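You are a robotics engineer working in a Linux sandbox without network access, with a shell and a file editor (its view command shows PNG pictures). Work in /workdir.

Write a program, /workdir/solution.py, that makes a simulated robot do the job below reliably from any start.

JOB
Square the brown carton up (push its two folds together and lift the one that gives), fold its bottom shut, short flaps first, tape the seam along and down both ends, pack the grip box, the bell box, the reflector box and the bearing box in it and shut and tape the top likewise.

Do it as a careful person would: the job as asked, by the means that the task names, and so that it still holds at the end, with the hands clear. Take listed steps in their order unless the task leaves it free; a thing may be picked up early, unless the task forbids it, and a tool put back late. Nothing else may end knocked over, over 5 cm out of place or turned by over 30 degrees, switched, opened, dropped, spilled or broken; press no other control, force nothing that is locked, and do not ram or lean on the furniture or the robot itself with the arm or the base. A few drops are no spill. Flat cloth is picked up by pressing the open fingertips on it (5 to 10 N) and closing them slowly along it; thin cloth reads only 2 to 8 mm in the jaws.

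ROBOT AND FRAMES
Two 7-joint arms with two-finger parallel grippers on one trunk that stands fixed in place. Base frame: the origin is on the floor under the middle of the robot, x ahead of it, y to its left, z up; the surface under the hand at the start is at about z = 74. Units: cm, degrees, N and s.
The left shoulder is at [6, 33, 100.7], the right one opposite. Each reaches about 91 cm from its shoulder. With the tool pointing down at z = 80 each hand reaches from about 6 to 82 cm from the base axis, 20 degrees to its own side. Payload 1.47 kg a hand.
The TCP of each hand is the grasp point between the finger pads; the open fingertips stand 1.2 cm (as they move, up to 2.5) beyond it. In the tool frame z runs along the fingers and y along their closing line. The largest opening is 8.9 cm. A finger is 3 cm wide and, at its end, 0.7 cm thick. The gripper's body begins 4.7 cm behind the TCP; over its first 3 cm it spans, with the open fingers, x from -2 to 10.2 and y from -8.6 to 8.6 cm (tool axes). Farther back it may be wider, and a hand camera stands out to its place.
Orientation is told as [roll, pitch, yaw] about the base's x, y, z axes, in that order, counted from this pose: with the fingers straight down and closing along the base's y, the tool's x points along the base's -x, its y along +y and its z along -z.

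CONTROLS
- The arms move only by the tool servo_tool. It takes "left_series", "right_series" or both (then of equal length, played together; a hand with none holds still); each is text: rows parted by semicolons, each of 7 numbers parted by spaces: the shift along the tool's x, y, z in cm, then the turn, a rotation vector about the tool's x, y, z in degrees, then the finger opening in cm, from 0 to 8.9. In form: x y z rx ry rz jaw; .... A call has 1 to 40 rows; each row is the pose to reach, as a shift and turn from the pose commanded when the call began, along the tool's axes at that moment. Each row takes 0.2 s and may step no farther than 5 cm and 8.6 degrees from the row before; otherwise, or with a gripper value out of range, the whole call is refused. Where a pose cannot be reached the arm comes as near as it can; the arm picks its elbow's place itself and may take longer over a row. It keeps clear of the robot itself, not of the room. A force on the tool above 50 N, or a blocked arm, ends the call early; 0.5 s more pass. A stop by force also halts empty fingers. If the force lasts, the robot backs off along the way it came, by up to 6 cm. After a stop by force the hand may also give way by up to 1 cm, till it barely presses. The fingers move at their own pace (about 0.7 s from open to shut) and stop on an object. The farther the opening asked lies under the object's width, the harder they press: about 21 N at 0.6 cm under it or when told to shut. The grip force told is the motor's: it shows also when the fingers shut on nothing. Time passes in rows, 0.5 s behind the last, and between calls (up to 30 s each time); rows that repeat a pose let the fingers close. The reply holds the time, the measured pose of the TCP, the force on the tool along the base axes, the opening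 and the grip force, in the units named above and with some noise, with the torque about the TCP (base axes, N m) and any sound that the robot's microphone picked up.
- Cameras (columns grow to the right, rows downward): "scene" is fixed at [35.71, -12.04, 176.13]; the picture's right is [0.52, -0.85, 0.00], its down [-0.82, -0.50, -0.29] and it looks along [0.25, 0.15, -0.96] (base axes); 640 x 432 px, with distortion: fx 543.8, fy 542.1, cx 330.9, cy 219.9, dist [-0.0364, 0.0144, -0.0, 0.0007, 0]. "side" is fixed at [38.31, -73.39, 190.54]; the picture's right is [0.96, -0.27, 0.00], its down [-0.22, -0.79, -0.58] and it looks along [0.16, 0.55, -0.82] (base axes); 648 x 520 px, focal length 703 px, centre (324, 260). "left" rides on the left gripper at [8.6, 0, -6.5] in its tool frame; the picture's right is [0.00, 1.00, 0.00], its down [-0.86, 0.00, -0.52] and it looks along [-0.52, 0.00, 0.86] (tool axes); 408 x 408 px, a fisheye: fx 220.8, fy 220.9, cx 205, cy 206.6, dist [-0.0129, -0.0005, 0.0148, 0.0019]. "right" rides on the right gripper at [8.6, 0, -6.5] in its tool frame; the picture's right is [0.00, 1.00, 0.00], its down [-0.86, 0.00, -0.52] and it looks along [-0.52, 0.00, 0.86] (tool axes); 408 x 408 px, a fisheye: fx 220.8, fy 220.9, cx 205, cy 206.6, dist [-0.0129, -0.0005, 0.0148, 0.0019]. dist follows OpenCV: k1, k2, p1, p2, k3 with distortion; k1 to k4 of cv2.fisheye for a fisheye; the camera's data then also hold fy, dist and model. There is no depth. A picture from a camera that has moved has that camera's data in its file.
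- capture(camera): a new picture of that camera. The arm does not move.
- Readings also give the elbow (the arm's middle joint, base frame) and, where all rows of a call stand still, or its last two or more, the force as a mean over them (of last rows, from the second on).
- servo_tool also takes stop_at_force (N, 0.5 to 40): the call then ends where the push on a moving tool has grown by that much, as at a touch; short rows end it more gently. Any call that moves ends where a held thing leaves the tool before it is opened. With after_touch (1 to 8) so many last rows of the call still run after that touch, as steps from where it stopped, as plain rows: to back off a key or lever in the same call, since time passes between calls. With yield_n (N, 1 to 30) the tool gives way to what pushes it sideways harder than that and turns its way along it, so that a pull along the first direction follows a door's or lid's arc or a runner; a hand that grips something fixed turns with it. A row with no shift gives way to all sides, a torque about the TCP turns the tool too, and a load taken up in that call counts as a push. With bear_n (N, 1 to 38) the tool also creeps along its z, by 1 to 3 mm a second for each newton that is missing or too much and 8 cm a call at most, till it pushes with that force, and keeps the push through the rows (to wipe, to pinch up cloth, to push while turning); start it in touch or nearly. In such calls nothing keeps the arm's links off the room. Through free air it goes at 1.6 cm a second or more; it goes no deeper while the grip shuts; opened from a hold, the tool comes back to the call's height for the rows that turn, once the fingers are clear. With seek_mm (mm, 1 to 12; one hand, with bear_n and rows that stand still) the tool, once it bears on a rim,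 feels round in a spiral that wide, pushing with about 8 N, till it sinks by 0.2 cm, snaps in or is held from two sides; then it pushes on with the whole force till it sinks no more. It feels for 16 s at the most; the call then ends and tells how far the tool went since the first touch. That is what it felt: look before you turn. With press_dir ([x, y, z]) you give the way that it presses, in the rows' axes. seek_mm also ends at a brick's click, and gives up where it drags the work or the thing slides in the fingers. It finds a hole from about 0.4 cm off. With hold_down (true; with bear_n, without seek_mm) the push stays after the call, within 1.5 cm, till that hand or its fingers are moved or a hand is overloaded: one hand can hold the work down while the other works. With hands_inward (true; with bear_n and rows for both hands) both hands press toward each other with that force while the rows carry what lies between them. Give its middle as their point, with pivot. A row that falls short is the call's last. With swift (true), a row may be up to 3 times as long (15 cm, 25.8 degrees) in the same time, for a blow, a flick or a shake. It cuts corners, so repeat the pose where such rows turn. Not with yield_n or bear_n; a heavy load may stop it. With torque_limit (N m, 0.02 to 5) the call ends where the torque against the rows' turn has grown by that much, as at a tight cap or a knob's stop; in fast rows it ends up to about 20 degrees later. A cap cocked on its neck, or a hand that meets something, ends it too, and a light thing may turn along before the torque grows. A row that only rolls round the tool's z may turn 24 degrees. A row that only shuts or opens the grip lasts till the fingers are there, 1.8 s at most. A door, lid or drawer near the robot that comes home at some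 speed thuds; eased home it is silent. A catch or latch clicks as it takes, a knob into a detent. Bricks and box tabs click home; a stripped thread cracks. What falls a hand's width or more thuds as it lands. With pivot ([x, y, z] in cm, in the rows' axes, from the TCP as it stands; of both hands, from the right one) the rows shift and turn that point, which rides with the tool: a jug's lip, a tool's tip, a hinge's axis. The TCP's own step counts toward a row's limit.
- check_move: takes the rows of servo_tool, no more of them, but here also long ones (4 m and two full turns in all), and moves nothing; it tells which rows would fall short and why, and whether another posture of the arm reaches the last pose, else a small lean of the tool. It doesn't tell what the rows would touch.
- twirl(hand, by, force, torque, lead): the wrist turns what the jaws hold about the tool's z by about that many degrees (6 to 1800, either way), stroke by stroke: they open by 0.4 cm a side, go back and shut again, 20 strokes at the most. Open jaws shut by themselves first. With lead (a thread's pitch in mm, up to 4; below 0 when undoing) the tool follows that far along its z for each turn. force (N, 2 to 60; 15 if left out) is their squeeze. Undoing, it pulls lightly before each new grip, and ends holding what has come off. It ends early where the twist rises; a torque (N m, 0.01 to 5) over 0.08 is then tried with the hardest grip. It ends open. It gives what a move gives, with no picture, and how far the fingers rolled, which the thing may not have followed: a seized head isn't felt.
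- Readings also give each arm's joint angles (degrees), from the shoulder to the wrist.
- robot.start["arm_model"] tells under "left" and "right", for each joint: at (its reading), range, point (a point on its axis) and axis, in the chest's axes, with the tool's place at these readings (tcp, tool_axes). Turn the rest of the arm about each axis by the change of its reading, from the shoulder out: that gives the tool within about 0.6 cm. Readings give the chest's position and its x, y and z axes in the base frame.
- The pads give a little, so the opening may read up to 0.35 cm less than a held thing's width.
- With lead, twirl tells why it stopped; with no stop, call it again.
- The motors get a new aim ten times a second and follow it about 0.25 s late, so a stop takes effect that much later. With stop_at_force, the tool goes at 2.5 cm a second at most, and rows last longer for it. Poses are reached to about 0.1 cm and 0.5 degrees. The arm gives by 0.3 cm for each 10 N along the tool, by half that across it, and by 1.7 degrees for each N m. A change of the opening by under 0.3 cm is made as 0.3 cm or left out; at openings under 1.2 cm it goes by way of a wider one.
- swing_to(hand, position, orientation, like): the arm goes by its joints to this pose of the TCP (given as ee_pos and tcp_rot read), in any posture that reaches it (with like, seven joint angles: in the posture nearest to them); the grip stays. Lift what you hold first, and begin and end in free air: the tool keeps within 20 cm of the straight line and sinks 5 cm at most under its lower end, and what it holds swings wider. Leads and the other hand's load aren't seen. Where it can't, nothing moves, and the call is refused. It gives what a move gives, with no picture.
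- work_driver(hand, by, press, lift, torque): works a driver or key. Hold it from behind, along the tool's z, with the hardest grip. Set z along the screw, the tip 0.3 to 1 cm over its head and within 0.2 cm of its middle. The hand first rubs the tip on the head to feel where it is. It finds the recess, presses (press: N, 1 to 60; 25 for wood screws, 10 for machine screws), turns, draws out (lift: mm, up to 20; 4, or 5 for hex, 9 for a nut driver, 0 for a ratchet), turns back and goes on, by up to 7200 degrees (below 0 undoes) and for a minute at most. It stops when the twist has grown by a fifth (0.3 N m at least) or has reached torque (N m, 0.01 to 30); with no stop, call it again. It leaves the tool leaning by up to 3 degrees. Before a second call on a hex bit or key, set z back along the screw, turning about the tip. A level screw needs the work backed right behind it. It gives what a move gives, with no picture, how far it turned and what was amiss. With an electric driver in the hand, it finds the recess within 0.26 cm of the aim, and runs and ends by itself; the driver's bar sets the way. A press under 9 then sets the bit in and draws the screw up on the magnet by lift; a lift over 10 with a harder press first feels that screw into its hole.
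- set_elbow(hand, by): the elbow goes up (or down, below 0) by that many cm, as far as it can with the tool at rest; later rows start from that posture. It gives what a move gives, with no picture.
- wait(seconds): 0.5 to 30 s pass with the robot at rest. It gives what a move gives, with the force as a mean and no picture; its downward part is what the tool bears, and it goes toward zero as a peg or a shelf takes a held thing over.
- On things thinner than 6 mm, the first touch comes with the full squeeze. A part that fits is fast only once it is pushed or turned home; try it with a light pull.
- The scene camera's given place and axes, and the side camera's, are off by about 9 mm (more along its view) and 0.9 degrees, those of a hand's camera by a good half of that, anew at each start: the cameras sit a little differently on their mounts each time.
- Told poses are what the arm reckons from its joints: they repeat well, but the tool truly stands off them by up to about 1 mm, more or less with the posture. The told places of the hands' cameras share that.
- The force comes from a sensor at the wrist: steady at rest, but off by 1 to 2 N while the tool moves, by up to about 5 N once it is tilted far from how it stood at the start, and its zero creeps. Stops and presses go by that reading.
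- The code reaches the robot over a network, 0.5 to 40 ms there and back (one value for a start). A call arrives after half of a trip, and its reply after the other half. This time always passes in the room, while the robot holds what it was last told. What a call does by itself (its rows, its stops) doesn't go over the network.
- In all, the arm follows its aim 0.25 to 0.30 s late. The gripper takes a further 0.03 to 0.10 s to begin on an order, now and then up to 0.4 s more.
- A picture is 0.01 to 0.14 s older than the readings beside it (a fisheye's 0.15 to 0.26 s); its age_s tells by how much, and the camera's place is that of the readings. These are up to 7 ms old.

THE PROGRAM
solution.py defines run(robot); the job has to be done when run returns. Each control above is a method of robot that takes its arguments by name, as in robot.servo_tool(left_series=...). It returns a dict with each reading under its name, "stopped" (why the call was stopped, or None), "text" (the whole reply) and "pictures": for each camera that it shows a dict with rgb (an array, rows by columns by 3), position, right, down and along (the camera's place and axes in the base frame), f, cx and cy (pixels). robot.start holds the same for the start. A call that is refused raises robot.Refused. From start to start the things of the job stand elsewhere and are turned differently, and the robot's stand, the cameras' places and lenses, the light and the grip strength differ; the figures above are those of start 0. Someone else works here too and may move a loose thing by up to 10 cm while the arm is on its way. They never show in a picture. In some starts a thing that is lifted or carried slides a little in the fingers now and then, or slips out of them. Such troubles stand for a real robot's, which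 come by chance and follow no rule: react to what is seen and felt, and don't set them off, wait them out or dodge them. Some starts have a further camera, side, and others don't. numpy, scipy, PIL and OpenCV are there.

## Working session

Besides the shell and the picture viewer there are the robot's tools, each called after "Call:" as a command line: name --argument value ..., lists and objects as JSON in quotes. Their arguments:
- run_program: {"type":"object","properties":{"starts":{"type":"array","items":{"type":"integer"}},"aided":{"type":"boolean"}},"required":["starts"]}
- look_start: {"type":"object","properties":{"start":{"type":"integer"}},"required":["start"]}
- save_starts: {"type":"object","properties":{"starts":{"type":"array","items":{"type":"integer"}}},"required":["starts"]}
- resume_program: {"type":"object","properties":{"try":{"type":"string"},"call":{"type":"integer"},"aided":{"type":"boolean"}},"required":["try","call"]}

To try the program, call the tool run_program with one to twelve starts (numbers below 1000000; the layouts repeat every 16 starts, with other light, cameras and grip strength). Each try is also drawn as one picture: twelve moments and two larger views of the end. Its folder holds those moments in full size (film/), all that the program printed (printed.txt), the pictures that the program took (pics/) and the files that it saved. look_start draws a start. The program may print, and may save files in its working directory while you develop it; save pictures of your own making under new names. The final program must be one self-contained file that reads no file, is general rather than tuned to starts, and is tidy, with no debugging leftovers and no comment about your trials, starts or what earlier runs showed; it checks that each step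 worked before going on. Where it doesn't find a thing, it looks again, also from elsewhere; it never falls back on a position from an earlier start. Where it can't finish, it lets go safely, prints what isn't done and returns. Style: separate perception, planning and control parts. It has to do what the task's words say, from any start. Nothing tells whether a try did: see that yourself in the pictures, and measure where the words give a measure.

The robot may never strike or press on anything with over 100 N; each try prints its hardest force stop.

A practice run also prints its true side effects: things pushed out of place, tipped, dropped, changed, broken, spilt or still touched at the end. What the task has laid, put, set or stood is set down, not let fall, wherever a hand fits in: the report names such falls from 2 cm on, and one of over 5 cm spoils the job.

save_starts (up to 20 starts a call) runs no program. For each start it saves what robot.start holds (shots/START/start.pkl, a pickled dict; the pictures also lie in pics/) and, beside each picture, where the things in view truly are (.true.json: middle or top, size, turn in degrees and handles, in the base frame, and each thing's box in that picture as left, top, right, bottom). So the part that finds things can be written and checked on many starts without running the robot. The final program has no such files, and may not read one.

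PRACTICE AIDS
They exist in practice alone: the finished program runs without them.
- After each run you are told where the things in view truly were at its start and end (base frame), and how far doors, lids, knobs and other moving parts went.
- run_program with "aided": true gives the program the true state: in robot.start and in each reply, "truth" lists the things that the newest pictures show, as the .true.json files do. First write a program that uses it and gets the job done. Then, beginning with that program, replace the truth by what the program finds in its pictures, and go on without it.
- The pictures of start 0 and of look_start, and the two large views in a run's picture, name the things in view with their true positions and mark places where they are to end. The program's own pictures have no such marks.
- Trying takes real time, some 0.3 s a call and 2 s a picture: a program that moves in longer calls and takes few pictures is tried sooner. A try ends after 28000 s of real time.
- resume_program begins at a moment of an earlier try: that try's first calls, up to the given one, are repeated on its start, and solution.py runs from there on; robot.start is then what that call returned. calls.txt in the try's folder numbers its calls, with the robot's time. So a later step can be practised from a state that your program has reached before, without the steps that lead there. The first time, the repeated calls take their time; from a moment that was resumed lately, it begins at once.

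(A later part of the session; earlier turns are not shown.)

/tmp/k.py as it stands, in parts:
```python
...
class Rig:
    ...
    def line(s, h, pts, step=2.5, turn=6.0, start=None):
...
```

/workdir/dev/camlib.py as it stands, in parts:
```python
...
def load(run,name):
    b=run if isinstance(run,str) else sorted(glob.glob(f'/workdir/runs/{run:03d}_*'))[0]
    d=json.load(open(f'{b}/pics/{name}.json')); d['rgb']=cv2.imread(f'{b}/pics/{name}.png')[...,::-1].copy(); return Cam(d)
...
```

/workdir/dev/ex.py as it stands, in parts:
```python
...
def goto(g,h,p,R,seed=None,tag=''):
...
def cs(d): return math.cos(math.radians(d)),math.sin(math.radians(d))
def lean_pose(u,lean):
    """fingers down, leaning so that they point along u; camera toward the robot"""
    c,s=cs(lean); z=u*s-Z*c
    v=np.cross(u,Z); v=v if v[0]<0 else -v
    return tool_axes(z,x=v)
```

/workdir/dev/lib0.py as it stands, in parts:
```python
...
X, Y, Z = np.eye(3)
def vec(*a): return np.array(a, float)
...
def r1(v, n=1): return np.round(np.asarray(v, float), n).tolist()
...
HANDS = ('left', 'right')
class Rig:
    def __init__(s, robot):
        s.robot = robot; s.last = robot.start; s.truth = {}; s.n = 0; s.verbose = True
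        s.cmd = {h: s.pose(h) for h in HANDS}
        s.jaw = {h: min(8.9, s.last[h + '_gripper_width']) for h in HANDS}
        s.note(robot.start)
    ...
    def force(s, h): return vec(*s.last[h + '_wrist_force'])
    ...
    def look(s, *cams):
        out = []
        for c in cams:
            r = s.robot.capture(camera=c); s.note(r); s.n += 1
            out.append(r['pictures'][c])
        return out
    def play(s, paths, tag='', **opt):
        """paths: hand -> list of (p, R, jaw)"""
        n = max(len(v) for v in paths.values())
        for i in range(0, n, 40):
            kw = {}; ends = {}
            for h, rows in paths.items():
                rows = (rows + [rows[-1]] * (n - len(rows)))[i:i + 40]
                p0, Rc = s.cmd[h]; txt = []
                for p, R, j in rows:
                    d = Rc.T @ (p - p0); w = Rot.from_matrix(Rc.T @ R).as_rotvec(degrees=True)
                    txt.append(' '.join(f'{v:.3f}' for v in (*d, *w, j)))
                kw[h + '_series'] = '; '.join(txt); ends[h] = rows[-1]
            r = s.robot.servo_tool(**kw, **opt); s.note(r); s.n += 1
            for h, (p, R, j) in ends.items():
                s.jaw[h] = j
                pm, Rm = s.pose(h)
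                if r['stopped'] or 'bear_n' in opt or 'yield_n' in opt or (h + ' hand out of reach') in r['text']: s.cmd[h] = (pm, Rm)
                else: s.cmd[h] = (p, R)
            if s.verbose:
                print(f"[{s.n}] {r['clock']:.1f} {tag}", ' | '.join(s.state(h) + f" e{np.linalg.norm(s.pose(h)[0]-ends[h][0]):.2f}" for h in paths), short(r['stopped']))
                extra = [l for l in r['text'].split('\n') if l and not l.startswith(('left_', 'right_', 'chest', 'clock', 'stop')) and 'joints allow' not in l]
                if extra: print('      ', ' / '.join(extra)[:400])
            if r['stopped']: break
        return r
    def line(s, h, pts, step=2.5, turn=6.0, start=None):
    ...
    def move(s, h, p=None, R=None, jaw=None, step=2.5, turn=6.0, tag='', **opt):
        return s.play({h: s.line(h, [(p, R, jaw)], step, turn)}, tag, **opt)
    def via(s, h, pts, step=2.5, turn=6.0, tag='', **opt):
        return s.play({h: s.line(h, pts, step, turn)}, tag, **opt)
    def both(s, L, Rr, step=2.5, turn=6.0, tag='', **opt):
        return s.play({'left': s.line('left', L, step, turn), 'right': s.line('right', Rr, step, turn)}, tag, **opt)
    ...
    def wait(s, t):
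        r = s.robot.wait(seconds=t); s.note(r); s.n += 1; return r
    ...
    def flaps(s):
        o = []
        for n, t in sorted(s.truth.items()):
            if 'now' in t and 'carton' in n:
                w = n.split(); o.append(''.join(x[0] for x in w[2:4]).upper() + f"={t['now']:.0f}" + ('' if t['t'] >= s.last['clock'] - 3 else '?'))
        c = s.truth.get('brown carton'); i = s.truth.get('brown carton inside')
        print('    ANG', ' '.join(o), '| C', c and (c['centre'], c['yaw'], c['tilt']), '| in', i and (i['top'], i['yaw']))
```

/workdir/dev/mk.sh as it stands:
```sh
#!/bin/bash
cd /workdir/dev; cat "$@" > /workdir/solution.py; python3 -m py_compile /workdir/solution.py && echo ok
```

View /workdir/start0/pics/000_scene.png

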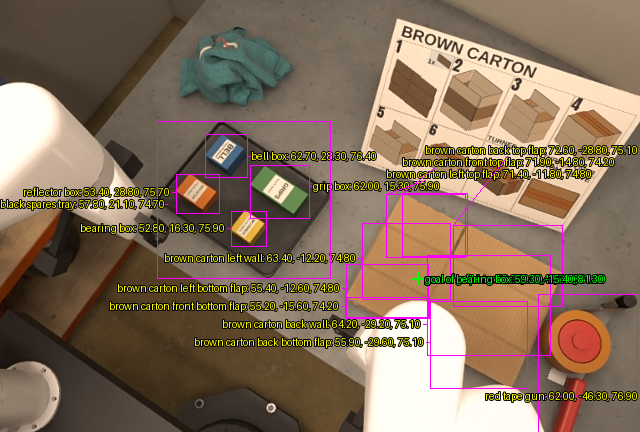

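```bash
cd /workdir; cat runs/013_start14/printed.txt | cut -c1-260 | head -40; cat dev/e6.py; cat runs/006_start14/printed.txt | cut -c1-300; cat shots/14/pics/000_scene.true.json | head -c 6000
```

```text
[3] 4.3 swing  l p[58.49, -1.04, 92.59] r[-3.9, 0.1, -0.1] F[0.4, -0.9, -0.4] T[0.07, 0.07, 0.0] w0.0 g16.3 [29.7, 30.9, 2.9, 82.0, 2.1, 65.2, -148.8] 
[4] 11.0 swing  r p[58.51, -37.34, 93.37] r[22.2, 0.1, 0.2] F[-0.1, 0.8, 0.5] T[-0.13, -0.03, 0.01] w4.51 g0.1 [-9.4, 16.2, -4.4, 103.0, 24.5, 68.4, 155.4] 
[6] 15.1  l p[58.52, -2.0, 76.68] r[-4.2, -0.1, -0.1] F[-0.1, 0.0, -0.1] T[0.0, 0.0, 0.01] w0.0 g16.5 e0.05 
[7] 19.4 C r p[58.43, -35.08, 77.43] r[21.7, 0.0, 0.0] F[-0.2, -0.6, -0.1] T[-0.14, -0.03, 0.02] w4.55 g0.2 e1.78 TOUCH
[58.55       -2.51141269 74.        ] [ 58.43       -32.10645532  76.07651977]
[10] 20.9 arc2 r p[58.54, -34.9, 77.41] r[21.7, 0.0, -0.4] F[-0.3, -6.9, -0.2] T[-0.33, -0.05, 0.01] w4.73 g4.3 e0.63 | l p[58.78, -1.65, 76.64] r[-3.7, 0.1, 0.4] F[-0.9, 8.6, 2.1] T[0.14, -0.01, -0.05] w0.0 g15.8 e0.87 
    ANG BB=0 BT=0 BW=178 FB=0 FT=0 LB=0 LT=0 LW=2 RB=-0 RT=-0 RW=2 | C None | in ([54.4, -12.3, 81.4], -90.0)
[11] 22.7 arc8 r p[58.62, -34.84, 78.94] r[21.1, -0.1, -0.9] F[-0.4, -13.9, 0.2] T[-0.49, 0.06, 0.09] w4.93 g7.6 e1.30 | l p[58.96, -1.81, 76.63] r[-4.0, 0.0, 0.5] F[-0.6, 14.9, 3.5] T[0.31, 0.0, -0.07] w0.0 g15.9 e1.50 
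    ANG BB=0 BT=0 BW=178 FB=0 FT=0 LB=0 LT=0 LW=2 RB=-0 RT=-0? RW=2? | C None | in ([54.6, -12.1, 81.8], -91.0)
[12] 24.1 arc15 r p[58.58, -34.88, 80.11] r[21.6, -0.1, -0.6] F[-0.4, -7.6, 0.5] T[-0.38, 0.0, 0.04] w4.75 g4.4 e0.72 | l p[58.93, -1.79, 76.63] r[-4.9, -0.1, 0.4] F[1.2, 9.9, 1.4] T[0.19, 0.04, -0.02] w0.0 g16.3 e1.06 
    ANG BB=0 BT=0 BW=178 FB=0 FT=0 LB=0 LT=0 LW=2 RB=-0 RT=-0? RW=2? | C None | in ([54.6, -11.9, 82.1], -90.0)
[13] 25.4 arc25 r p[58.66, -34.98, 81.59] r[21.6, -0.1, -0.6] F[-0.5, -8.2, 0.5] T[-0.32, 0.0, 0.04] w4.75 g4.4 e0.69 | l p[58.9, -1.94, 76.61] r[-6.5, -0.2, 0.7] F[-0.1, 10.8, 2.2] T[0.17, 0.02, -0.04] w0.0 g17.0 e1.16 
    ANG BB=0 BT=0 BW=178 FB=0 FT=0 LB=0 LT=0 LW=2 RB=-0 RT=-0? RW=2? | C None | in ([54.5, -11.8, 82.5], -90.0)
[14] 27.3 arc45 r p[58.64, -34.47, 85.63] r[22.1, -0.4, -0.3] F[-0.3, -5.9, 2.1] T[-0.11, -0.04, 0.01] w4.73 g4.7 e0.63 | l p[58.72, -3.79, 76.47] r[-16.6, 0.1, 0.5] F[-0.6, 7.9, -0.9] T[0.16, -0.03, 0.0] w0.0 g16.1 e0.89 
    ANG BB=0 BT=0 BW=178 FB=0 FT=0 LB=0 LT=0 LW=2 RB=-0 RT=-0? RW=2? | C None | in ([54.4, -12.2, 84.3], -90.0)
[15] 29.5 arc70 r p[58.84, -34.2, 89.2] r[22.1, -0.6, -0.5] F[0.2, -1.5, 1.7] T[0.0, 0.02, 0.01] w4.75 g3.3 e1.37 | l p[59.13, -6.31, 76.35] r[-31.3, -0.1, 0.8] F[-0.7, 1.5, 0.7] T[0.05, 0.0, -0.03] w0.0 g16.1 e1.78 stopped in row 5 (right hand): the held thin
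    ANG BB=0 BT=0 BW=178 FB=0 FT=0 LB=0 LT=0 LW=2 RB=-0 RT=-0? RW=2? | C None | in ([54.8, -13.6, 85.2], -90.0)
[16] 31.2 arc95 r p[59.03, -34.6, 90.92] r[22.0, -0.8, -1.3] F[-0.5, -1.1, 3.9] T[0.55, 0.04, 0.15] w5.08 g9.9 e3.34 | l p[59.59, -8.82, 76.41] r[-40.1, -0.2, 0.1] F[-1.8, 2.5, 3.5] T[-0.05, 0.05, -0.05] w0.0 g16.3 e2.75 stopped in row 5 (right hand): the held
    ANG BB=0 BT=0 BW=178 FB=0 FT=0 LB=0 LT=0 LW=2 RB=-0 RT=-0? RW=2? | C None | in ([55.2, -14.9, 85.7], -91.0)
[17] 34.0  l p[59.62, 3.3, 92.08] r[-40.3, -0.1, 0.6] F[-0.1, -0.1, -0.3] T[-0.03, -0.02, 0.01] w0.0 g16.1 e0.35 
    ANG BB=0 BT=0 BW=178 FB=0 FT=0 LB=0 LT=0 LW=2 RB=-0 RT=-0 RW=2? | C None | in ([55.2, -14.7, 85.7], -91.0)
[19] 35.6 arc120 r p[58.64, -26.92, 87.65] r[22.7, 0.0, -0.3] F[-0.1, -1.1, 4.9] T[0.87, -0.12, -0.07] w5.48 g13.7 e0.19 
    ANG BB=0 BT=0 BW=178 FB=0 FT=0 LB=0 LT=0 LW=2 RB=-0 RT=-0 RW=2? | C None | in ([54.5, -6.6, 85.0], -90.0)
[20] 36.9 arc140 r p[58.78, -24.39, 84.75] r[23.8, -0.1, -0.4] F[0.0, -2.9, 7.2] T[1.41, -0.01, 0.03] w5.87 g15.9 e0.37 
    ANG BB=0 BT=0 BW=178 FB=0 FT=0 LB=0 LT=0 LW=2 RB=-0 RT=-0 RW=2? | C None | in ([54.7, -3.7, 84.3], -90.0)
[21] 38.3 arc155 r p[58.8, -24.14, 81.73] r[24.0, -0.1, -0.4] F[-0.4, -3.1, 6.9] T[1.66, -0.04, 0.01] w6.4 g20.1 e0.46 
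    ANG BB=0 BT=0 BW=178 FB=0 FT=0 LB=0 LT=0 LW=2 RB=-0 RT=-0 RW=2? | C None | in ([54.7, -3.2, 83.5], -90.0)
[22] 41.6 arc110 r p[58.6, -28.56, 88.45] r[21.5, -0.2, -0.1] F[-0.2, 0.3, 1.1] T[0.11, -0.03, 0.0] w4.75 g4.5 e0.28 
    ANG BB=0 BT=0 BW=178 FB=0 FT=-0 LB=0 LT=0 LW=2 RB=-0 RT=-0 RW=2? | C None | in ([54.4, -7.3, 85.0], -90.0)
[23] 42.7 arc90 r p[58.63, -31.38, 89.4] r[21.2, -0.2, -0.2] F[0.0, 1.0, 0.6] T[-0.17, -0.02, 0.02] w4.49 g0.2 e1.41 stopped in row 3 (right hand): the held thing left the tool; the commanded pose is now the measured one
    ANG BB=0 BT=0 BW=178 FB=0 FT=-0 LB=0 LT=0 LW=2 RB=-0 RT=-0 RW=2? | C None | in ([54.5, -8.0, 84.5], -90.0)
[24] 45.0  r p[58.59, -37.43, 95.44] r[21.1, -0.2, -0.2] F[-0.1, 0.9, 0.5] T[-0.14, -0.03, 0.01] w4.49 g0.2 e0.08 
    ANG BB=0 BT=0 BW=178 FB=-0 FT=-0 LB=0 LT=0 LW=2 RB=0 RT=0 RW=2 | C None | in ([54.4, -10.2, 81.4], -90.0)
def run(robot):
    g = Rig(robot); g.verbose=False
    A=vec(58.5,-3,74); u=Y.copy()      # u: from fold C to fold A
    W=4.5; BETA=22
    def left(A,lean,pre=0,up=0):
        R=lean_pose(-u,lean); c,s=cs(lean)
        near=A-u*pre+Z*(0.12+1.3*s+up)
        return near+0.65*(u*c-Z*s)-2.48*R[:,2],R,0
    def right(Pin):
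        R=lean_pose(u,BETA); c,s=cs(BETA)
        return Pin-W/2*(u*c+Z*s)-tiplen(W)*R[:,2],R,W
    c,s=cs(BETA)
    Pin0=A-u*35.5+u*W*c+Z*(0.1+(W+0.65)*s)
    L=left(A+1.2*u,4,up=10); Rr=right(Pin0+10*Z)
    g.move('right',jaw=W); g.move('left',jaw=0)
    goto(g,'left',L[0]+6*Z,L[1]); goto(g,'right',Rr[0]+6*Z,Rr[1])
    g.both([left(A+1.2*u,4)],[right(Pin0)],step=1.5)
    g.verbose=True
    g.move('left',left(A+0.2*u,4)[0],step=0.3)
    g.move('right',g.cmd['right'][0]+4*u,step=0.15,stop_at_force=4,tag='C')
    g.look('scene','side')
    A=g.pose('left')[0]-left(A*0,4)[0]; A[2]=74
    Pin0=g.pose('right')[0]-right(A*0)[0]
    print(A,Pin0)
    def rows(phi,pre):
        c,s=cs(phi); cb,sb=cs(BETA)
        Ash=A-u*11*(1-math.cos(math.radians(min(phi,90))))
        lean=np.interp(phi,[0,30,85],[4,8,42])
        K=Ash-20.2*u+0.3*Z+(14-pre)*(-c*u+s*Z)
        K=K+0.2*Z-u*0.2*np.interp(phi,[0,90,180],[1,1,0])
        a=W/cb if phi<90-BETA else W*cb+W*sb/s*c
        P=K+a*u
        if phi<25:
            P1=Pin0+(Ash-A)+u*(14*(1-c)+pre)+Z*(14*s-0.5)
            k=np.interp(phi,[10,25],[0,1]); P=P1*(1-k)+P*k
        return left(Ash,lean,pre*np.interp(phi,[20,90],[1,0])),right(P)
    prev=(2,0)
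    def go(a,pre,both=True):
        nonlocal prev
        q=[rows(prev[0]+(a-prev[0])*k,prev[1]+(pre-prev[1])*k) for k in np.linspace(0,1,max(5,int(abs(a-prev[0])/4)))[1:]]
        prev=(a,pre)
        P={'right':[x[1] for x in q]}
        if both: P['left']=[x[0] for x in q]
        g.play(P,tag=f'arc{a}'); g.flaps()
    for a,pre in ((2,0.8),(8,1.5),(15,0.8),(25,0.5),(45,0.4),(70,0.4),(95,0.4)): go(a,pre)
    p,R=g.cmd['left']; g.via('left',[(p-3*R[:,2],),(p+vec(0,12,16),)],step=2); g.look('side'); g.flaps()
    for a in (120,140,155):
        go(a,0.3,False)
    go(110,0.3,False); go(90,0.0,False)
    p,R=g.cmd['right']; g.move('right',p+vec(0,-6,6),step=1); g.look('side'); g.flaps()
[6] 13.1 C r p[58.49, -37.32, 76.48] r[4.1, 0.0, 0.0] F[-0.1, -0.7, 0.1] T[-0.04, -0.02, 0.0] w0.0 g11.3 e2.56 TOUCH
[8] 14.9 arc2 l p[58.71, -1.24, 76.47] r[-3.6, 0.1, 0.4] F[-0.2, 9.1, 0.3] T[0.21, 0.02, -0.05] w0.0 g16.0 e0.99 | r p[58.54, -37.31, 76.49] r[3.6, 0.0, -0.6] F[0.0, -9.8, 0.6] T[-0.16, -0.01, 0.0] w0.0 g10.6 e0.79 
    ANG BB=0? BT=0 BW=178 FB=0 FT=0 LB=0 LT=0 LW=2 RB=-0 RT=-0 RW=2 | C None | in ([54.4, -12.0, 81.3], -90.0)
[9] 16.7 arc8 l p[58.89, -1.27, 76.47] r[-3.8, 0.1, 0.4] F[-1.9, 17.9, 2.9] T[0.35, 0.04, -0.11] w0.0 g16.2 e1.65 | r p[58.6, -37.24, 77.92] r[4.1, 0.0, -0.9] F[0.3, -17.9, 1.1] T[-0.3, 0.0, 0.01] w0.0 g10.8 e1.51 
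    ANG BB=0? BT=0 BW=172 FB=0 FT=0 LB=0 LT=0 LW=8 RB=-0 RT=-0 RW=8 | C None | in ([54.5, -12.0, 81.3], -90.0)
[10] 18.5 arc15 l p[58.93, -1.23, 76.47] r[-5.2, -0.2, 0.8] F[1.5, 26.2, 2.8] T[0.49, -0.01, -0.18] w0.0 g15.3 e1.00 | r p[58.58, -36.87, 79.85] r[5.3, 0.0, -0.7] F[-0.2, -27.0, 5.2] T[-0.35, 0.01, -0.02] w0.0 g10.9 e0.79 
    ANG BB=0? BT=0 BW=164 FB=0 FT=0 LB=0 LT=0 LW=16 RB=-0 RT=-0 RW=16 | C None | in ([54.5, -12.0, 81.4], -90.0)
[11] 20.2 arc25 l p[58.86, -1.16, 76.52] r[-7.0, -0.5, 0.8] F[1.5, 22.8, 1.6] T[0.26, -0.13, -0.04] w0.0 g15.5 e0.63 | r p[58.62, -36.01, 82.08] r[7.2, -0.2, -0.6] F[-0.7, -21.6, 7.2] T[-0.25, -0.02, -0.01] w0.0 g10.3 e0.42 
    ANG BB=0? BT=0 BW=154 FB=0 FT=0 LB=0 LT=0 LW=26 RB=-0 RT=-0 RW=26 | C None | in ([54.5, -12.0, 81.3], -90.0)
[12] 22.0 arc40 l p[58.69, -0.94, 76.51] r[-14.7, -0.3, 0.7] F[1.2, 19.1, 0.1] T[0.28, 0.01, 0.0] w0.0 g15.9 e0.31 | r p[58.67, -34.06, 85.11] r[13.7, -0.4, 0.0] F[0.0, -15.5, 10.9] T[-0.12, -0.03, 0.05] w0.0 g11.1 e0.67 
    ANG BB=0? BT=0 BW=137 FB=0 FT=0 LB=0 LT=0 LW=43 RB=-0 RT=-0 RW=43 | C None | in ([54.4, -12.2, 81.3], -90.0)
[13] 23.7 arc60 l p[58.55, -0.71, 76.42] r[-28.9, -0.3, 0.4] F[0.4, 13.7, -1.3] T[0.14, -0.04, 0.03] w0.0 g16.3 e0.26 | r p[58.66, -30.32, 87.95] r[25.1, -0.8, 0.2] F[0.3, -8.6, 13.6] T[0.09, -0.04, 0.02] w0.0 g11.1 e1.19 
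    ANG BB=0 BT=0 BW=114 FB=0 FT=0 LB=0 LT=0 LW=66 RB=-0 RT=-0 RW=66 | C None | in ([54.3, -12.7, 81.5], -90.0)
[15] 25.6 arc80 l p[58.37, -0.81, 76.31] r[-42.8, -0.1, -0.1] F[0.1, 7.0, -1.0] T[0.07, -0.03, 0.0] w0.0 g15.7 e0.91 | r p[58.53, -25.85, 89.01] r[36.0, -0.8, 0.5] F[-0.1, -1.8, 13.0] T[0.03, -0.1, -0.02] w0.0 g10.5 e1.50 
    ANG BB=0 BT=0 BW=90 FB=0 FT=0 LB=0 LT=0 LW=90 RB=-0 RT=-0 RW=66 | C None | in ([54.2, -13.5, 81.6], -89.0)
[16] 27.4 arc90 l p[58.19, -1.24, 76.42] r[-43.1, 0.0, -0.5] F[0.4, 2.1, -0.2] T[0.03, -0.01, 0.02] w0.0 g16.2 e1.36 | r p[58.16, -24.67, 87.13] r[39.5, 0.6, 0.3] F[-0.5, -0.5, 1.6] T[-0.24, -0.11, 0.02] w0.0 g11.5 e0.84 
    ANG BB=0 BT=0 BW=83 FB=0 FT=0 LB=0 LT=0 LW=97 RB=-0? RT=-0 RW=66? | C None | in ([54.0, -13.9, 81.5], -89.0)
[18] 29.2 arc100 l p[58.32, -0.86, 76.29] r[-43.9, 0.2, -0.1] F[0.7, 3.6, -1.2] T[-0.25, 0.05, -0.02] w0.0 g15.6 e0.97 | r p[58.22, -22.63, 86.94] r[39.5, 0.7, 0.1] F[0.1, -2.0, 1.1] T[-0.19, -0.03, 0.02] w0.0 g11.1 e0.85 
    ANG BB=0 BT=0 BW=56 FB=0 FT=0 LB=0 LT=0 LW=124 RB=-0 RT=-0 RW=124 | C ([58.3, -16.9, 75.4], -90.0, 1) | in ([54.1, -17.1, 82.6], -90.0)
[22] 32.3  r p[58.15, -28.21, 86.91] r[39.9, 0.6, 0.3] F[-0.6, 1.1, 0.3] T[-0.2, -0.1, -0.02] w0.0 g11.2 e0.86 
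    ANG BB=0 BT=0 BW=95 FB=0? FT=0 LB=0 LT=0 LW=85 RB=-0 RT=-0 RW=85 | C ([58.1, -14.8, 74.2], -89.0, 0) | in ([54.0, -17.5, 82.4], -89.0)
    ANG BB=0 BT=0 BW=95 FB=0? FT=0 LB=0 LT=0 LW=85 RB=-0 RT=-0 RW=85 | C ([58.1, -14.8, 74.2], -89.0, 0) | in ([54.0, -17.5, 82.4], -89.0)
    ANG BB=0 BT=0 BW=95 FB=0? FT=0 LB=0 LT=0 LW=85 RB=-0 RT=-0 RW=85 | C ([58.1, -14.7, 74.2], -89.0, 0) | in ([54.0, -17.5, 82.4], -89.0)
{"time_s": 0.0, "things": [{"name": "grip box", "centre": [65.0, 16.5, 75.9], "size": [4.8, 10.4, 3.0], "yaw": -90.0, "tilt": 0, "foot_top_z": [74.4, 77.4], "box": [345, 112, 393, 137]}, {"name": "brown carton inside", "top": [54.2, -13.0, 81.3], "size": [18.8, 12.8], "yaw": -90.0}, {"name": "bell box", "centre": [52.0, 16.5, 76.4], "size": [5.4, 5.4, 4.0], "yaw": -90.0, "tilt": 0, "foot_top_z": [74.4, 78.4], "box": [297, 107, 322, 137]}, {"name": "reflector box", "centre": [52.0, 7.2, 75.7], "size": [4.4, 6.6, 2.6], "yaw": -90.0, "tilt": 0, "foot_top_z": [74.4, 77.0], "box": [294, 153, 325, 175]}, {"name": "bearing box", "centre": [64.5, 7.2, 75.9], "size": [4.6, 4.6, 3.0], "yaw": -90.0, "tilt": 0, "foot_top_z": [74.4, 77.4], "box": [356, 153, 378, 177]}, {"name": "brown carton front bottom flap", "centre": [50.1, -13.0, 74.2], "handles": [[47.3, -9.7, 74.2]], "moves": "turns", "axis": [0.0, 1.0, 0.0], "pivot": [53.6, -13.0, 74.2], "now": 0.0, "shut_open": [90.0, 0.0], "box": [282, 211, 315, 276]}, {"name": "brown carton left bottom flap", "centre": [50.5, -10.0, 74.8], "handles": [[47.7, -12.2, 74.9]], "moves": "turns", "axis": [0.0, -1.0, 0.03], "pivot": [54.0, -10.0, 74.8], "now": 0.0, "shut_open": [90.0, 0.0], "box": [283, 211, 317, 273]}, {"name": "brown carton back bottom flap", "centre": [50.1, -27.0, 75.1], "handles": [[47.4, -30.2, 75.1]], "moves": "turns",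 "axis": [0.0, -1.0, 0.0], "pivot": [53.6, -27.0, 75.1], "now": 0.0, "shut_open": [90.0, 0.0], "box": [278, 276, 315, 369]}, {"name": "brown carton left wall", "centre": [58.5, -10.0, 74.8], "moves": "turns", "axis": [-1.0, 0.0, 0.0], "pivot": [58.5, -17.0, 74.9], "now": 2.0, "shut_open": [90.0, 0.0], "box": [316, 210, 359, 275]}, {"name": "brown carton right bottom flap", "centre": [50.5, -30.0, 74.4], "handles": [[47.7, -27.8, 74.3]], "moves": "turns", "axis": [0.0, 1.0, -0.03], "pivot": [54.0, -30.0, 74.4], "now": -0.0, "shut_open": [90.0, 0.0]}, {"name": "brown carton back wall", "centre": [58.5, -27.0, 75.1], "moves": "turns", "axis": [-1.0, 0.0, 0.0], "pivot": [58.5, -37.0, 74.9], "now": 178.0, "shut_open": [90.0, 0.0], "box": [312, 274, 360, 372]}, {"name": "brown carton right wall", "centre": [58.5, -30.0, 74.4], "moves": "turns", "axis": [-1.0, 0.0, 0.0], "pivot": [58.5, -23.0, 74.3], "now": 2.0, "shut_open": [90.0, 0.0]}, {"name": "brown carton left top flap", "centre": [66.4, -10.0, 74.8], "handles": [[69.2, -10.0, 74.8]], "moves": "turns", "axis": [0.0, 1.0, -0.03], "pivot": [62.9, -10.0, 74.8], "now": 0.0, "shut_open": [90.0, 0.0], "box": [358, 212, 390, 274]}, {"name": "brown carton front top flap", "centre": [66.8, -13.0, 74.2], "handles": [[69.6, -13.0, 74.2]], "moves": "turns", "axis": [0.0, -1.0, 0.0], "pivot": [63.3, -13.0, 74.2], "now": 0.0, "shut_open": [90.0, 0.0], "box": [359, 213, 392, 278]}, {"name": "brown carton back top flap", "centre": [66.8, -27.0, 75.1], "handles": [[69.6, -27.0, 75.1]], "moves": "turns", "axis": [0.0, 1.0, 0.0], "pivot": [63.3, -27.0, 75.1], "now": 0.0, "shut_open": [90.0, 0.0], "box": [359, 277, 393, 370]}, {"name": "black spares tray", "centre": [59.5, 12.0, 74.7], "size": [21.0, 28.0, 1.4], "yaw": -90.0, "tilt": 0, "foot_top_z":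 [74.0, 75.4], "box": [279, 98, 407, 192]}]}
```

```bash
cd /workdir; cat runs/004_start14/printed.txt | cut -c1-250 | head -24; cat > /tmp/lay.py <<'E'
import json,glob,numpy as np,pickle,cv2,math
out=np.full((4*330,4*420,3),255,np.uint8)
for s in range(16):
    T={}
    for f in glob.glob(f'/workdir/shots/{s}/pics/*.true.json'):
        for t in json.load(open(f))['things']: T[t['name']]=t
    i=T['brown carton inside']; a=math.radians(i['yaw']); u=-np.array([math.cos(a),math.sin(a)]); v=np.array([u[1],-u[0]])
    A=np.array(i['top'][:2])+4.3*v+10*u; C=A-34*u
    g=T.get('red tape gun'); tr=T['black spares tray']
    bd=[t for n,t in T.items() if 'leaf' in n or 'board' in n or 'sheet' in n]
    print(s,'A',A.round(1),'C',C.round(1),'yaw',i['yaw']+90,'gun',g and (g['centre'][:2],g['yaw']),'tray',tr['centre'][:2],tr['yaw'],[ (b['centre'],b['size'],b['yaw']) for b in bd], [n for n in T if 'carton' not in n and 'box' not in n])
    ox,oy=s%4*420,s//4*330
    P=lambda p:(int(ox+(45-p[1])*3.5),int(oy+(110-p[0])*3.5))
    def rect(c,yaw,sz,col):
        e=np.array([math.cos(math.radians(yaw)),math.sin(math.radians(yaw))]); f=np.array([-e[1],e[0]]); c=np.array(c[:2])
        cv2.polylines(out,[np.array([P(c+e*sz[0]/2*p+f*sz[1]/2*q) for p,q in((1,1),(1,-1),(-1,-1),(-1,1))])],True,col,1)
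    rect((A+C)/2,i['yaw'],(34,23.6),(0,90,160))
    for n,t in T.items():
        if 'size' in t and 'centre' in t and 'carton' not in n: rect(t['centre'],t['yaw'],t['size'],(0,0,200) if 'gun' in n else (0,0,0))
    for x in (40,60,80): cv2.line(out,P((x,45)),P((x,42)),(0,0,0)); 
    cv2.circle(out,P((40,0)),2,(0,0,0)); cv2.putText(out,str(s),(ox+5,oy+20),0,0.6,(0,0,0),2)
cv2.imwrite('/tmp/m.png',out)
E
python3 /tmp/lay.py
```

```text
[0.0, -0.57, -0.82] [0.0, 0.26, -0.97]
[1] 3.4  l p[58.46, 0.56, 80.09] r[-35.1, -0.1, -0.1] F[0.1, 0.2, 0.0] T[-0.02, 0.0, 0.0] w0.0 g15.8 e0.09 | r p[58.55, -40.19, 80.38] r[15.0, -0.1, 0.0] F[-0.1, 0.7, 0.4] T[-0.09, -0.02, 0.0] w0.0 g11.1 e0.07 
[2] 7.4 table l p[58.49, 0.54, 76.27] r[-35.1, 0.0, 0.0] F[-0.1, -0.2, 0.8] T[0.02, 0.03, -0.01] w0.0 g16.2 e1.23 stopped in row 18 (left hand): the force on the tool changed by as much as was asked; the commanded pose now lies on the row's line, as 
       stopped in row 18 (left hand): the force on the tool changed by as much as was asked; the commanded pose now lies on the row's line, as far along as the tool got
[-20.2, 54.9, 49.7, 106.5, -10.9, 23.3, -159.1]
[3] 8.2  l p[58.49, 0.64, 76.37] r[-35.1, 0.0, 0.0] F[-0.1, -0.4, 0.2] T[-0.01, -0.02, 0.01] w0.0 g15.3 e0.11 
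[4] 12.3 table r p[58.48, -40.18, 76.46] r[15.0, -0.1, 0.0] F[0.0, 0.6, 0.7] T[-0.1, 0.0, 0.02] w0.0 g11.2 e1.05 stopped in row 18 (right hand): the force on the tool changed by as much as was asked; the commanded pose now lies on the row's line, as 
       stopped in row 18 (right hand): the force on the tool changed by as much as was asked; the commanded pose now lies on the row's line, as far along as the tool got
[111.4, -58.2, -115.2, 108.5, -46.6, 53.9, -164.1]
[5] 13.1  r p[58.47, -40.19, 76.55] r[15.0, -0.1, -0.1] F[0.0, 0.5, 0.4] T[-0.09, -0.01, 0.02] w0.0 g11.2 e0.06 
[6] 14.8 A l p[58.47, -0.96, 76.35] r[-35.1, 0.0, 0.0] F[-0.1, -0.1, -0.1] T[-0.01, -0.01, 0.01] w0.0 g15.6 e0.12 
    ANG BB=0 BT=0 BW=178 FB=0 FT=0 LB=0 LT=0 LW=2 RB=-0 RT=-0 RW=2 | C ([58.5, -13.0, 74.2], -90.0, 0) | in ([54.2, -13.0, 81.3], -90.0)
[9] 19.7 C r p[58.44, -37.57, 76.61] r[14.9, -0.1, 0.0] F[-0.2, -0.4, 0.2] T[-0.11, -0.04, -0.01] w0.0 g10.7 e1.39 stopped in row 21 (right hand): the force on the tool changed by as much as was asked; the commanded pose now lies on the row's line, a
       stopped in row 21 (right hand): the force on the tool changed by as much as was asked; the commanded pose now lies on the row's line, as far along as the tool got
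l p[58.59, -0.7, 76.39] r[-35.1, 0.0, 0.0] F[0.2, 1.4, 0.4] T[0.01, 0.01, -0.01] w0.0 g15.7 r p[58.45, -37.59, 76.61] r[14.9, -0.1, -0.1] F[-0.2, -0.3, 0.1] T[-0.12, -0.05, 0.0] w0.0 g11.4
    ANG BB=0 BT=0 BW=178 FB=0? FT=0? LB=0 LT=0 LW=2 RB=-0 RT=-0 RW=2 | C ([58.6, -12.4, 74.2], -90.0, 0) | in ([54.4, -12.4, 81.3], -90.0)
[13] 22.4 arc10 r p[58.47, -37.37, 78.53] r[14.8, -0.1, -0.1] F[-0.1, -2.6, -0.2] T[-0.16, -0.03, 0.01] w0.0 g11.1 e0.12 
      l p[58.63, -0.61, 76.41] r[-35.0, 0.0, 0.0] F[-0.1, 2.8, 0.6] T[0.04, -0.01, -0.01] w0.0 g15.7
    ANG BB=0 BT=0 BW=178 FB=0? FT=0? LB=0 LT=0 LW=2 RB=-0 RT=-0 RW=2 | C ([58.6, -12.3, 74.7], -90.0, 3) | in ([54.4, -11.9, 81.9], -90.0)
[14] 24.0 arc20 r p[58.49, -36.97, 80.89] r[14.7, -0.1, -0.3] F[-0.1, -4.9, 0.5] T[-0.18, -0.02, 0.0] w0.0 g10.4 e0.35 
      l p[58.64, -0.48, 76.38] r[-34.9, -0.1, 0.1] F[-0.2, 4.4, 0.9] T[0.09, -0.02, -0.02] w0.0 g15.2
    ANG BB=0 BT=0 BW=178 FB=0? FT=0? LB=0 LT=0 LW=2 RB=-0 RT=-0 RW=2 | C ([58.6, -12.1, 75.4], -90.0, 7) | in ([54.4, -11.2, 82.6], -90.0)
    ANG BB=0 BT=0 BW=178 FB=0 FT=0? LB=0 LT=0 LW=2 RB=-0 RT=-0 RW=2 | C ([58.6, -12.1, 75.4], -90.0, 7) | in ([54.4, -11.2, 82.6], -90.0)
[16] 25.6 arc40 r p[58.62, -35.3, 85.34] r[14.1, -0.2, -0.8] F[0.1, -15.1, 4.0] T[-0.37, 0.0, 0.01] w0.0 g11.1 e1.14 
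0 A [63.1 -5.2] C [ 64.9 -39.1] yaw 3.0 gun ([62.0, -46.3], 7.0) tray [57.8, 21.1] 177.0 [] ['black spares tray', 'red tape gun']
1 A [62.8 -7.6] C [ 59.3 -41.4] yaw -6.0 gun None tray [60.3, 10.6] 91.0 [] ['black spares tray']
2 A [61.6  5.2] C [ 72.1 -27.1] yaw 18.0 gun None tray [61.9, 27.5] 3.0 [] ['black spares tray']
3 A [57.6  0.3] C [ 56.5 -33.6] yaw -2.0 gun None tray [60.8, 18.8] -98.0 [] ['black spares tray', 'teal painting t-shirt']
4 A [65.6 -7.8] C [ 67.4 -41.7] yaw 3.0 gun None tray [71.4, 13.3] -83.0 [] ['black spares tray', 'teal painting t-shirt']
5 A [62.1  3.7] C [ 66.3 -30. ] yaw 7.0 gun ([59.6, -38.9], 22.0) tray [58.3, 22.8] -108.0 [] ['black spares tray', 'red tape gun']
6 A [60.2 -9.3] C [ 62.6 -43.2] yaw 4.0 gun None tray [59.6, 10.1] -4.0 [] ['black spares tray']
7 A [ 76.4 -14.1] C [ 57.3 -42.3] yaw -34.0 gun None tray [68.5, 6.4] -77.0 [] ['black spares tray']
8 A [72.1  2.7] C [ 56.6 -27.6] yaw -27.0 gun None tray [61.3, 26.5] -94.0 [] ['black spares tray']
9 A [58.8 -5.6] C [ 63.5 -39.3] yaw 8.0 gun ([62.6, -54.9], 26.0) tray [57.0, 10.9] -95.0 [] ['black spares tray', 'red tape gun']
10 A [54.6 -5.4] C [ 69.5 -36. ] yaw 26.0 gun None tray [63.8, 13.0] 95.0 [] ['black spares tray']
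11 A [68.7  5.2] C [ 59.3 -27.5] yaw -16.0 gun None tray [66.6, 31.3] 0.0 [] ['black spares tray']
12 A [59.5 -4.7] C [ 55.3 -38.4] yaw -7.0 gun ([66.1, -50.4], -13.0) tray [68.5, 11.3] 90.0 [] ['red tape gun', 'black spares tray']
13 A [61.   7.3] C [ 69.2 -25.6] yaw 14.0 gun ([65.5, -43.2], 9.0) tray [65.3, 23.4] -94.0 [] ['red tape gun', 'black spares tray']
14 A [58.5 -3. ] C [ 58.5 -37. ] yaw 0.0 gun None tray [59.5, 12.0] -90.0 [] ['black spares tray']
15 A [61.5 -8.1] C [ 53.9 -41.3] yaw -13.0 gun None tray [59.5, 12.5] -2.0 [] ['black spares tray']
```

View /tmp/m.png

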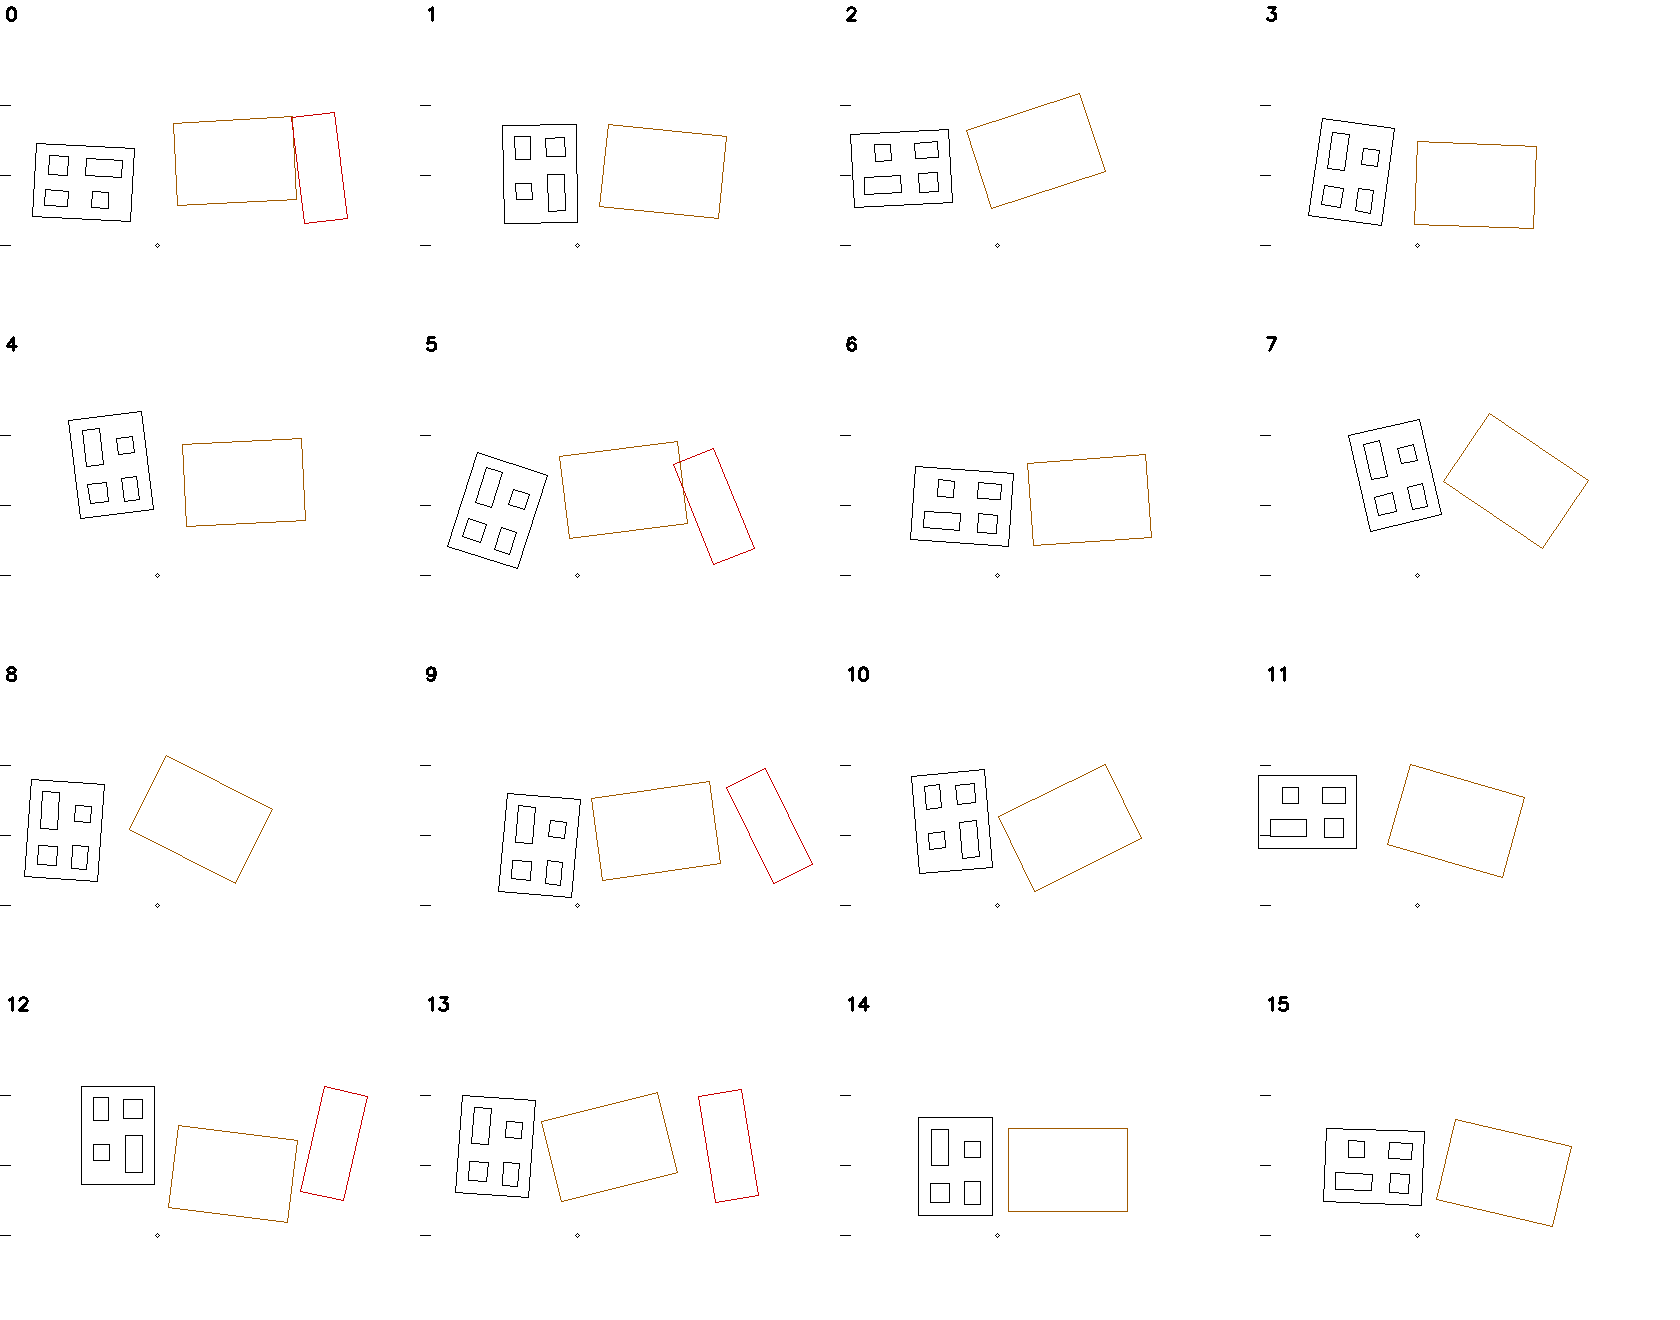

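```bash
cd /workdir/dev; python3 - <<'E'
s=open('lib0.py').read()
s=s.replace("            if r['stopped']: break\n        return r","""            if r['stopped'] and 'held thing left' in r['stopped'] and s.lenient:
                k = int(r['stopped'].split('row ')[1].split()[0].strip(':'))
                rest = {h: (v + [v[-1]] * (n - len(v)))[i + k - 1:] for h, v in paths.items()}
                rest = {h: s.line(h, v) for h, v in rest.items()}
                return s.play(rest, tag + '+', **opt)
            if r['stopped']: break
        return r""").replace("s.verbose = True\n","s.verbose = True; s.lenient = True\n",1)
open('lib0.py','w').write(s)
s=open('ex.py').read()
s=s.replace("v=np.cross(u,Z); v=v if v[0]<0 else -v","v=np.cross(u,Z); v=v if v[0]>0 else -v").replace("camera toward the robot","camera on the far side")
open('ex.py','w').write(s)
E
cat > e7.py <<'E'
def ang(g):
    t=g.truth; c=t.get('brown carton inside')
    return f"LW={t['brown carton left wall']['now']:.0f} in={c['top']},{c['yaw']}"
def fr(g): return ' '.join(h[0]+str(r1(g.force(h))) for h in HANDS)
def run(robot):
    g = Rig(robot); g.verbose=False
    A0=vec(58.5,-3,74); u=Y.copy()
    def left(A,phi,pre=0,up=0):
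        lean=np.clip(phi-52,4,46) if phi>30 else 4
        lean=np.interp(phi,[0,30,95],[4,4,45])
        R=lean_pose(-u,lean); c,s=cs(lean)
        near=A+u*(0.35*cs(min(phi,90))[1]-pre)+Z*(0.12+1.3*s+up)
        return near+0.65*(u*c-Z*s)-2.48*R[:,2],R,0
    def right(A,phi,pre=0,up=0):
        R=lean_pose(u,4); c,s=cs(phi)
        K=A-20*u+14*(-c*u+s*Z)+0.35*Z
        near=K+u*(pre-0.35*s)+Z*(up-np.interp(phi,[2,40],[0.65,1.3]))
        if phi>90: near=near-u*(-1.3*c/s)
        return near-0.65*u-2.48*R[:,2],R,0
    L=left(A0+1.2*u,2,up=14); Rr=right(A0-1.2*u,2,up=14)
    g.both([(None,None,0)],[(None,None,0)])
    goto(g,'left',L[0],L[1]); goto(g,'right',Rr[0],Rr[1])
    g.both([left(A0+1.2*u,2)],[right(A0-1.2*u,2)],step=1.5)
    g.both([left(A0,2)],[right(A0,2)],step=0.3); print(fr(g))
    g.look('scene','side')
    for pre in (0.3,0.6,0.9,1.2):
        g.both([left(A0,2,pre)],[right(A0,2,pre)],step=0.15); print('pre',pre,fr(g),ang(g))
        g.wait(1); print('   wait',fr(g)); 
        if abs(g.force('left')[1])>22: break
    prev=(2,pre)
    def shift(phi): return A0-u*11*(1-cs(min(phi,90))[0])
    def go(a,pre,n=6):
        nonlocal prev
        ks=[(prev[0]+(a-prev[0])*k,prev[1]+(pre-prev[1])*k) for k in np.linspace(0,1,n+1)[1:]]; prev=(a,pre)
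        g.play({'left':[left(shift(p),p,q) for p,q in ks],'right':[right(shift(p),p,q) for p,q in ks]})
        print('arc',a,pre,fr(g),ang(g))
    go(5,pre); go(8,pre); go(15,0.5); go(25,0.2); go(45,0.1,8); go(70,0,10); go(100,0,10)
    g.look('side')
    A=shift(100)
    for a in (80,60,45,30):
        g.via('right',[right(A,a)],step=1); print('back',a,fr(g),ang(g))
    g.move('right',g.cmd['right'][0]-2*u+8*Z); g.look('side'); g.flaps()
E
./mk.sh lib0.py kin.py ex.py e7.py
```

```text
ok
```

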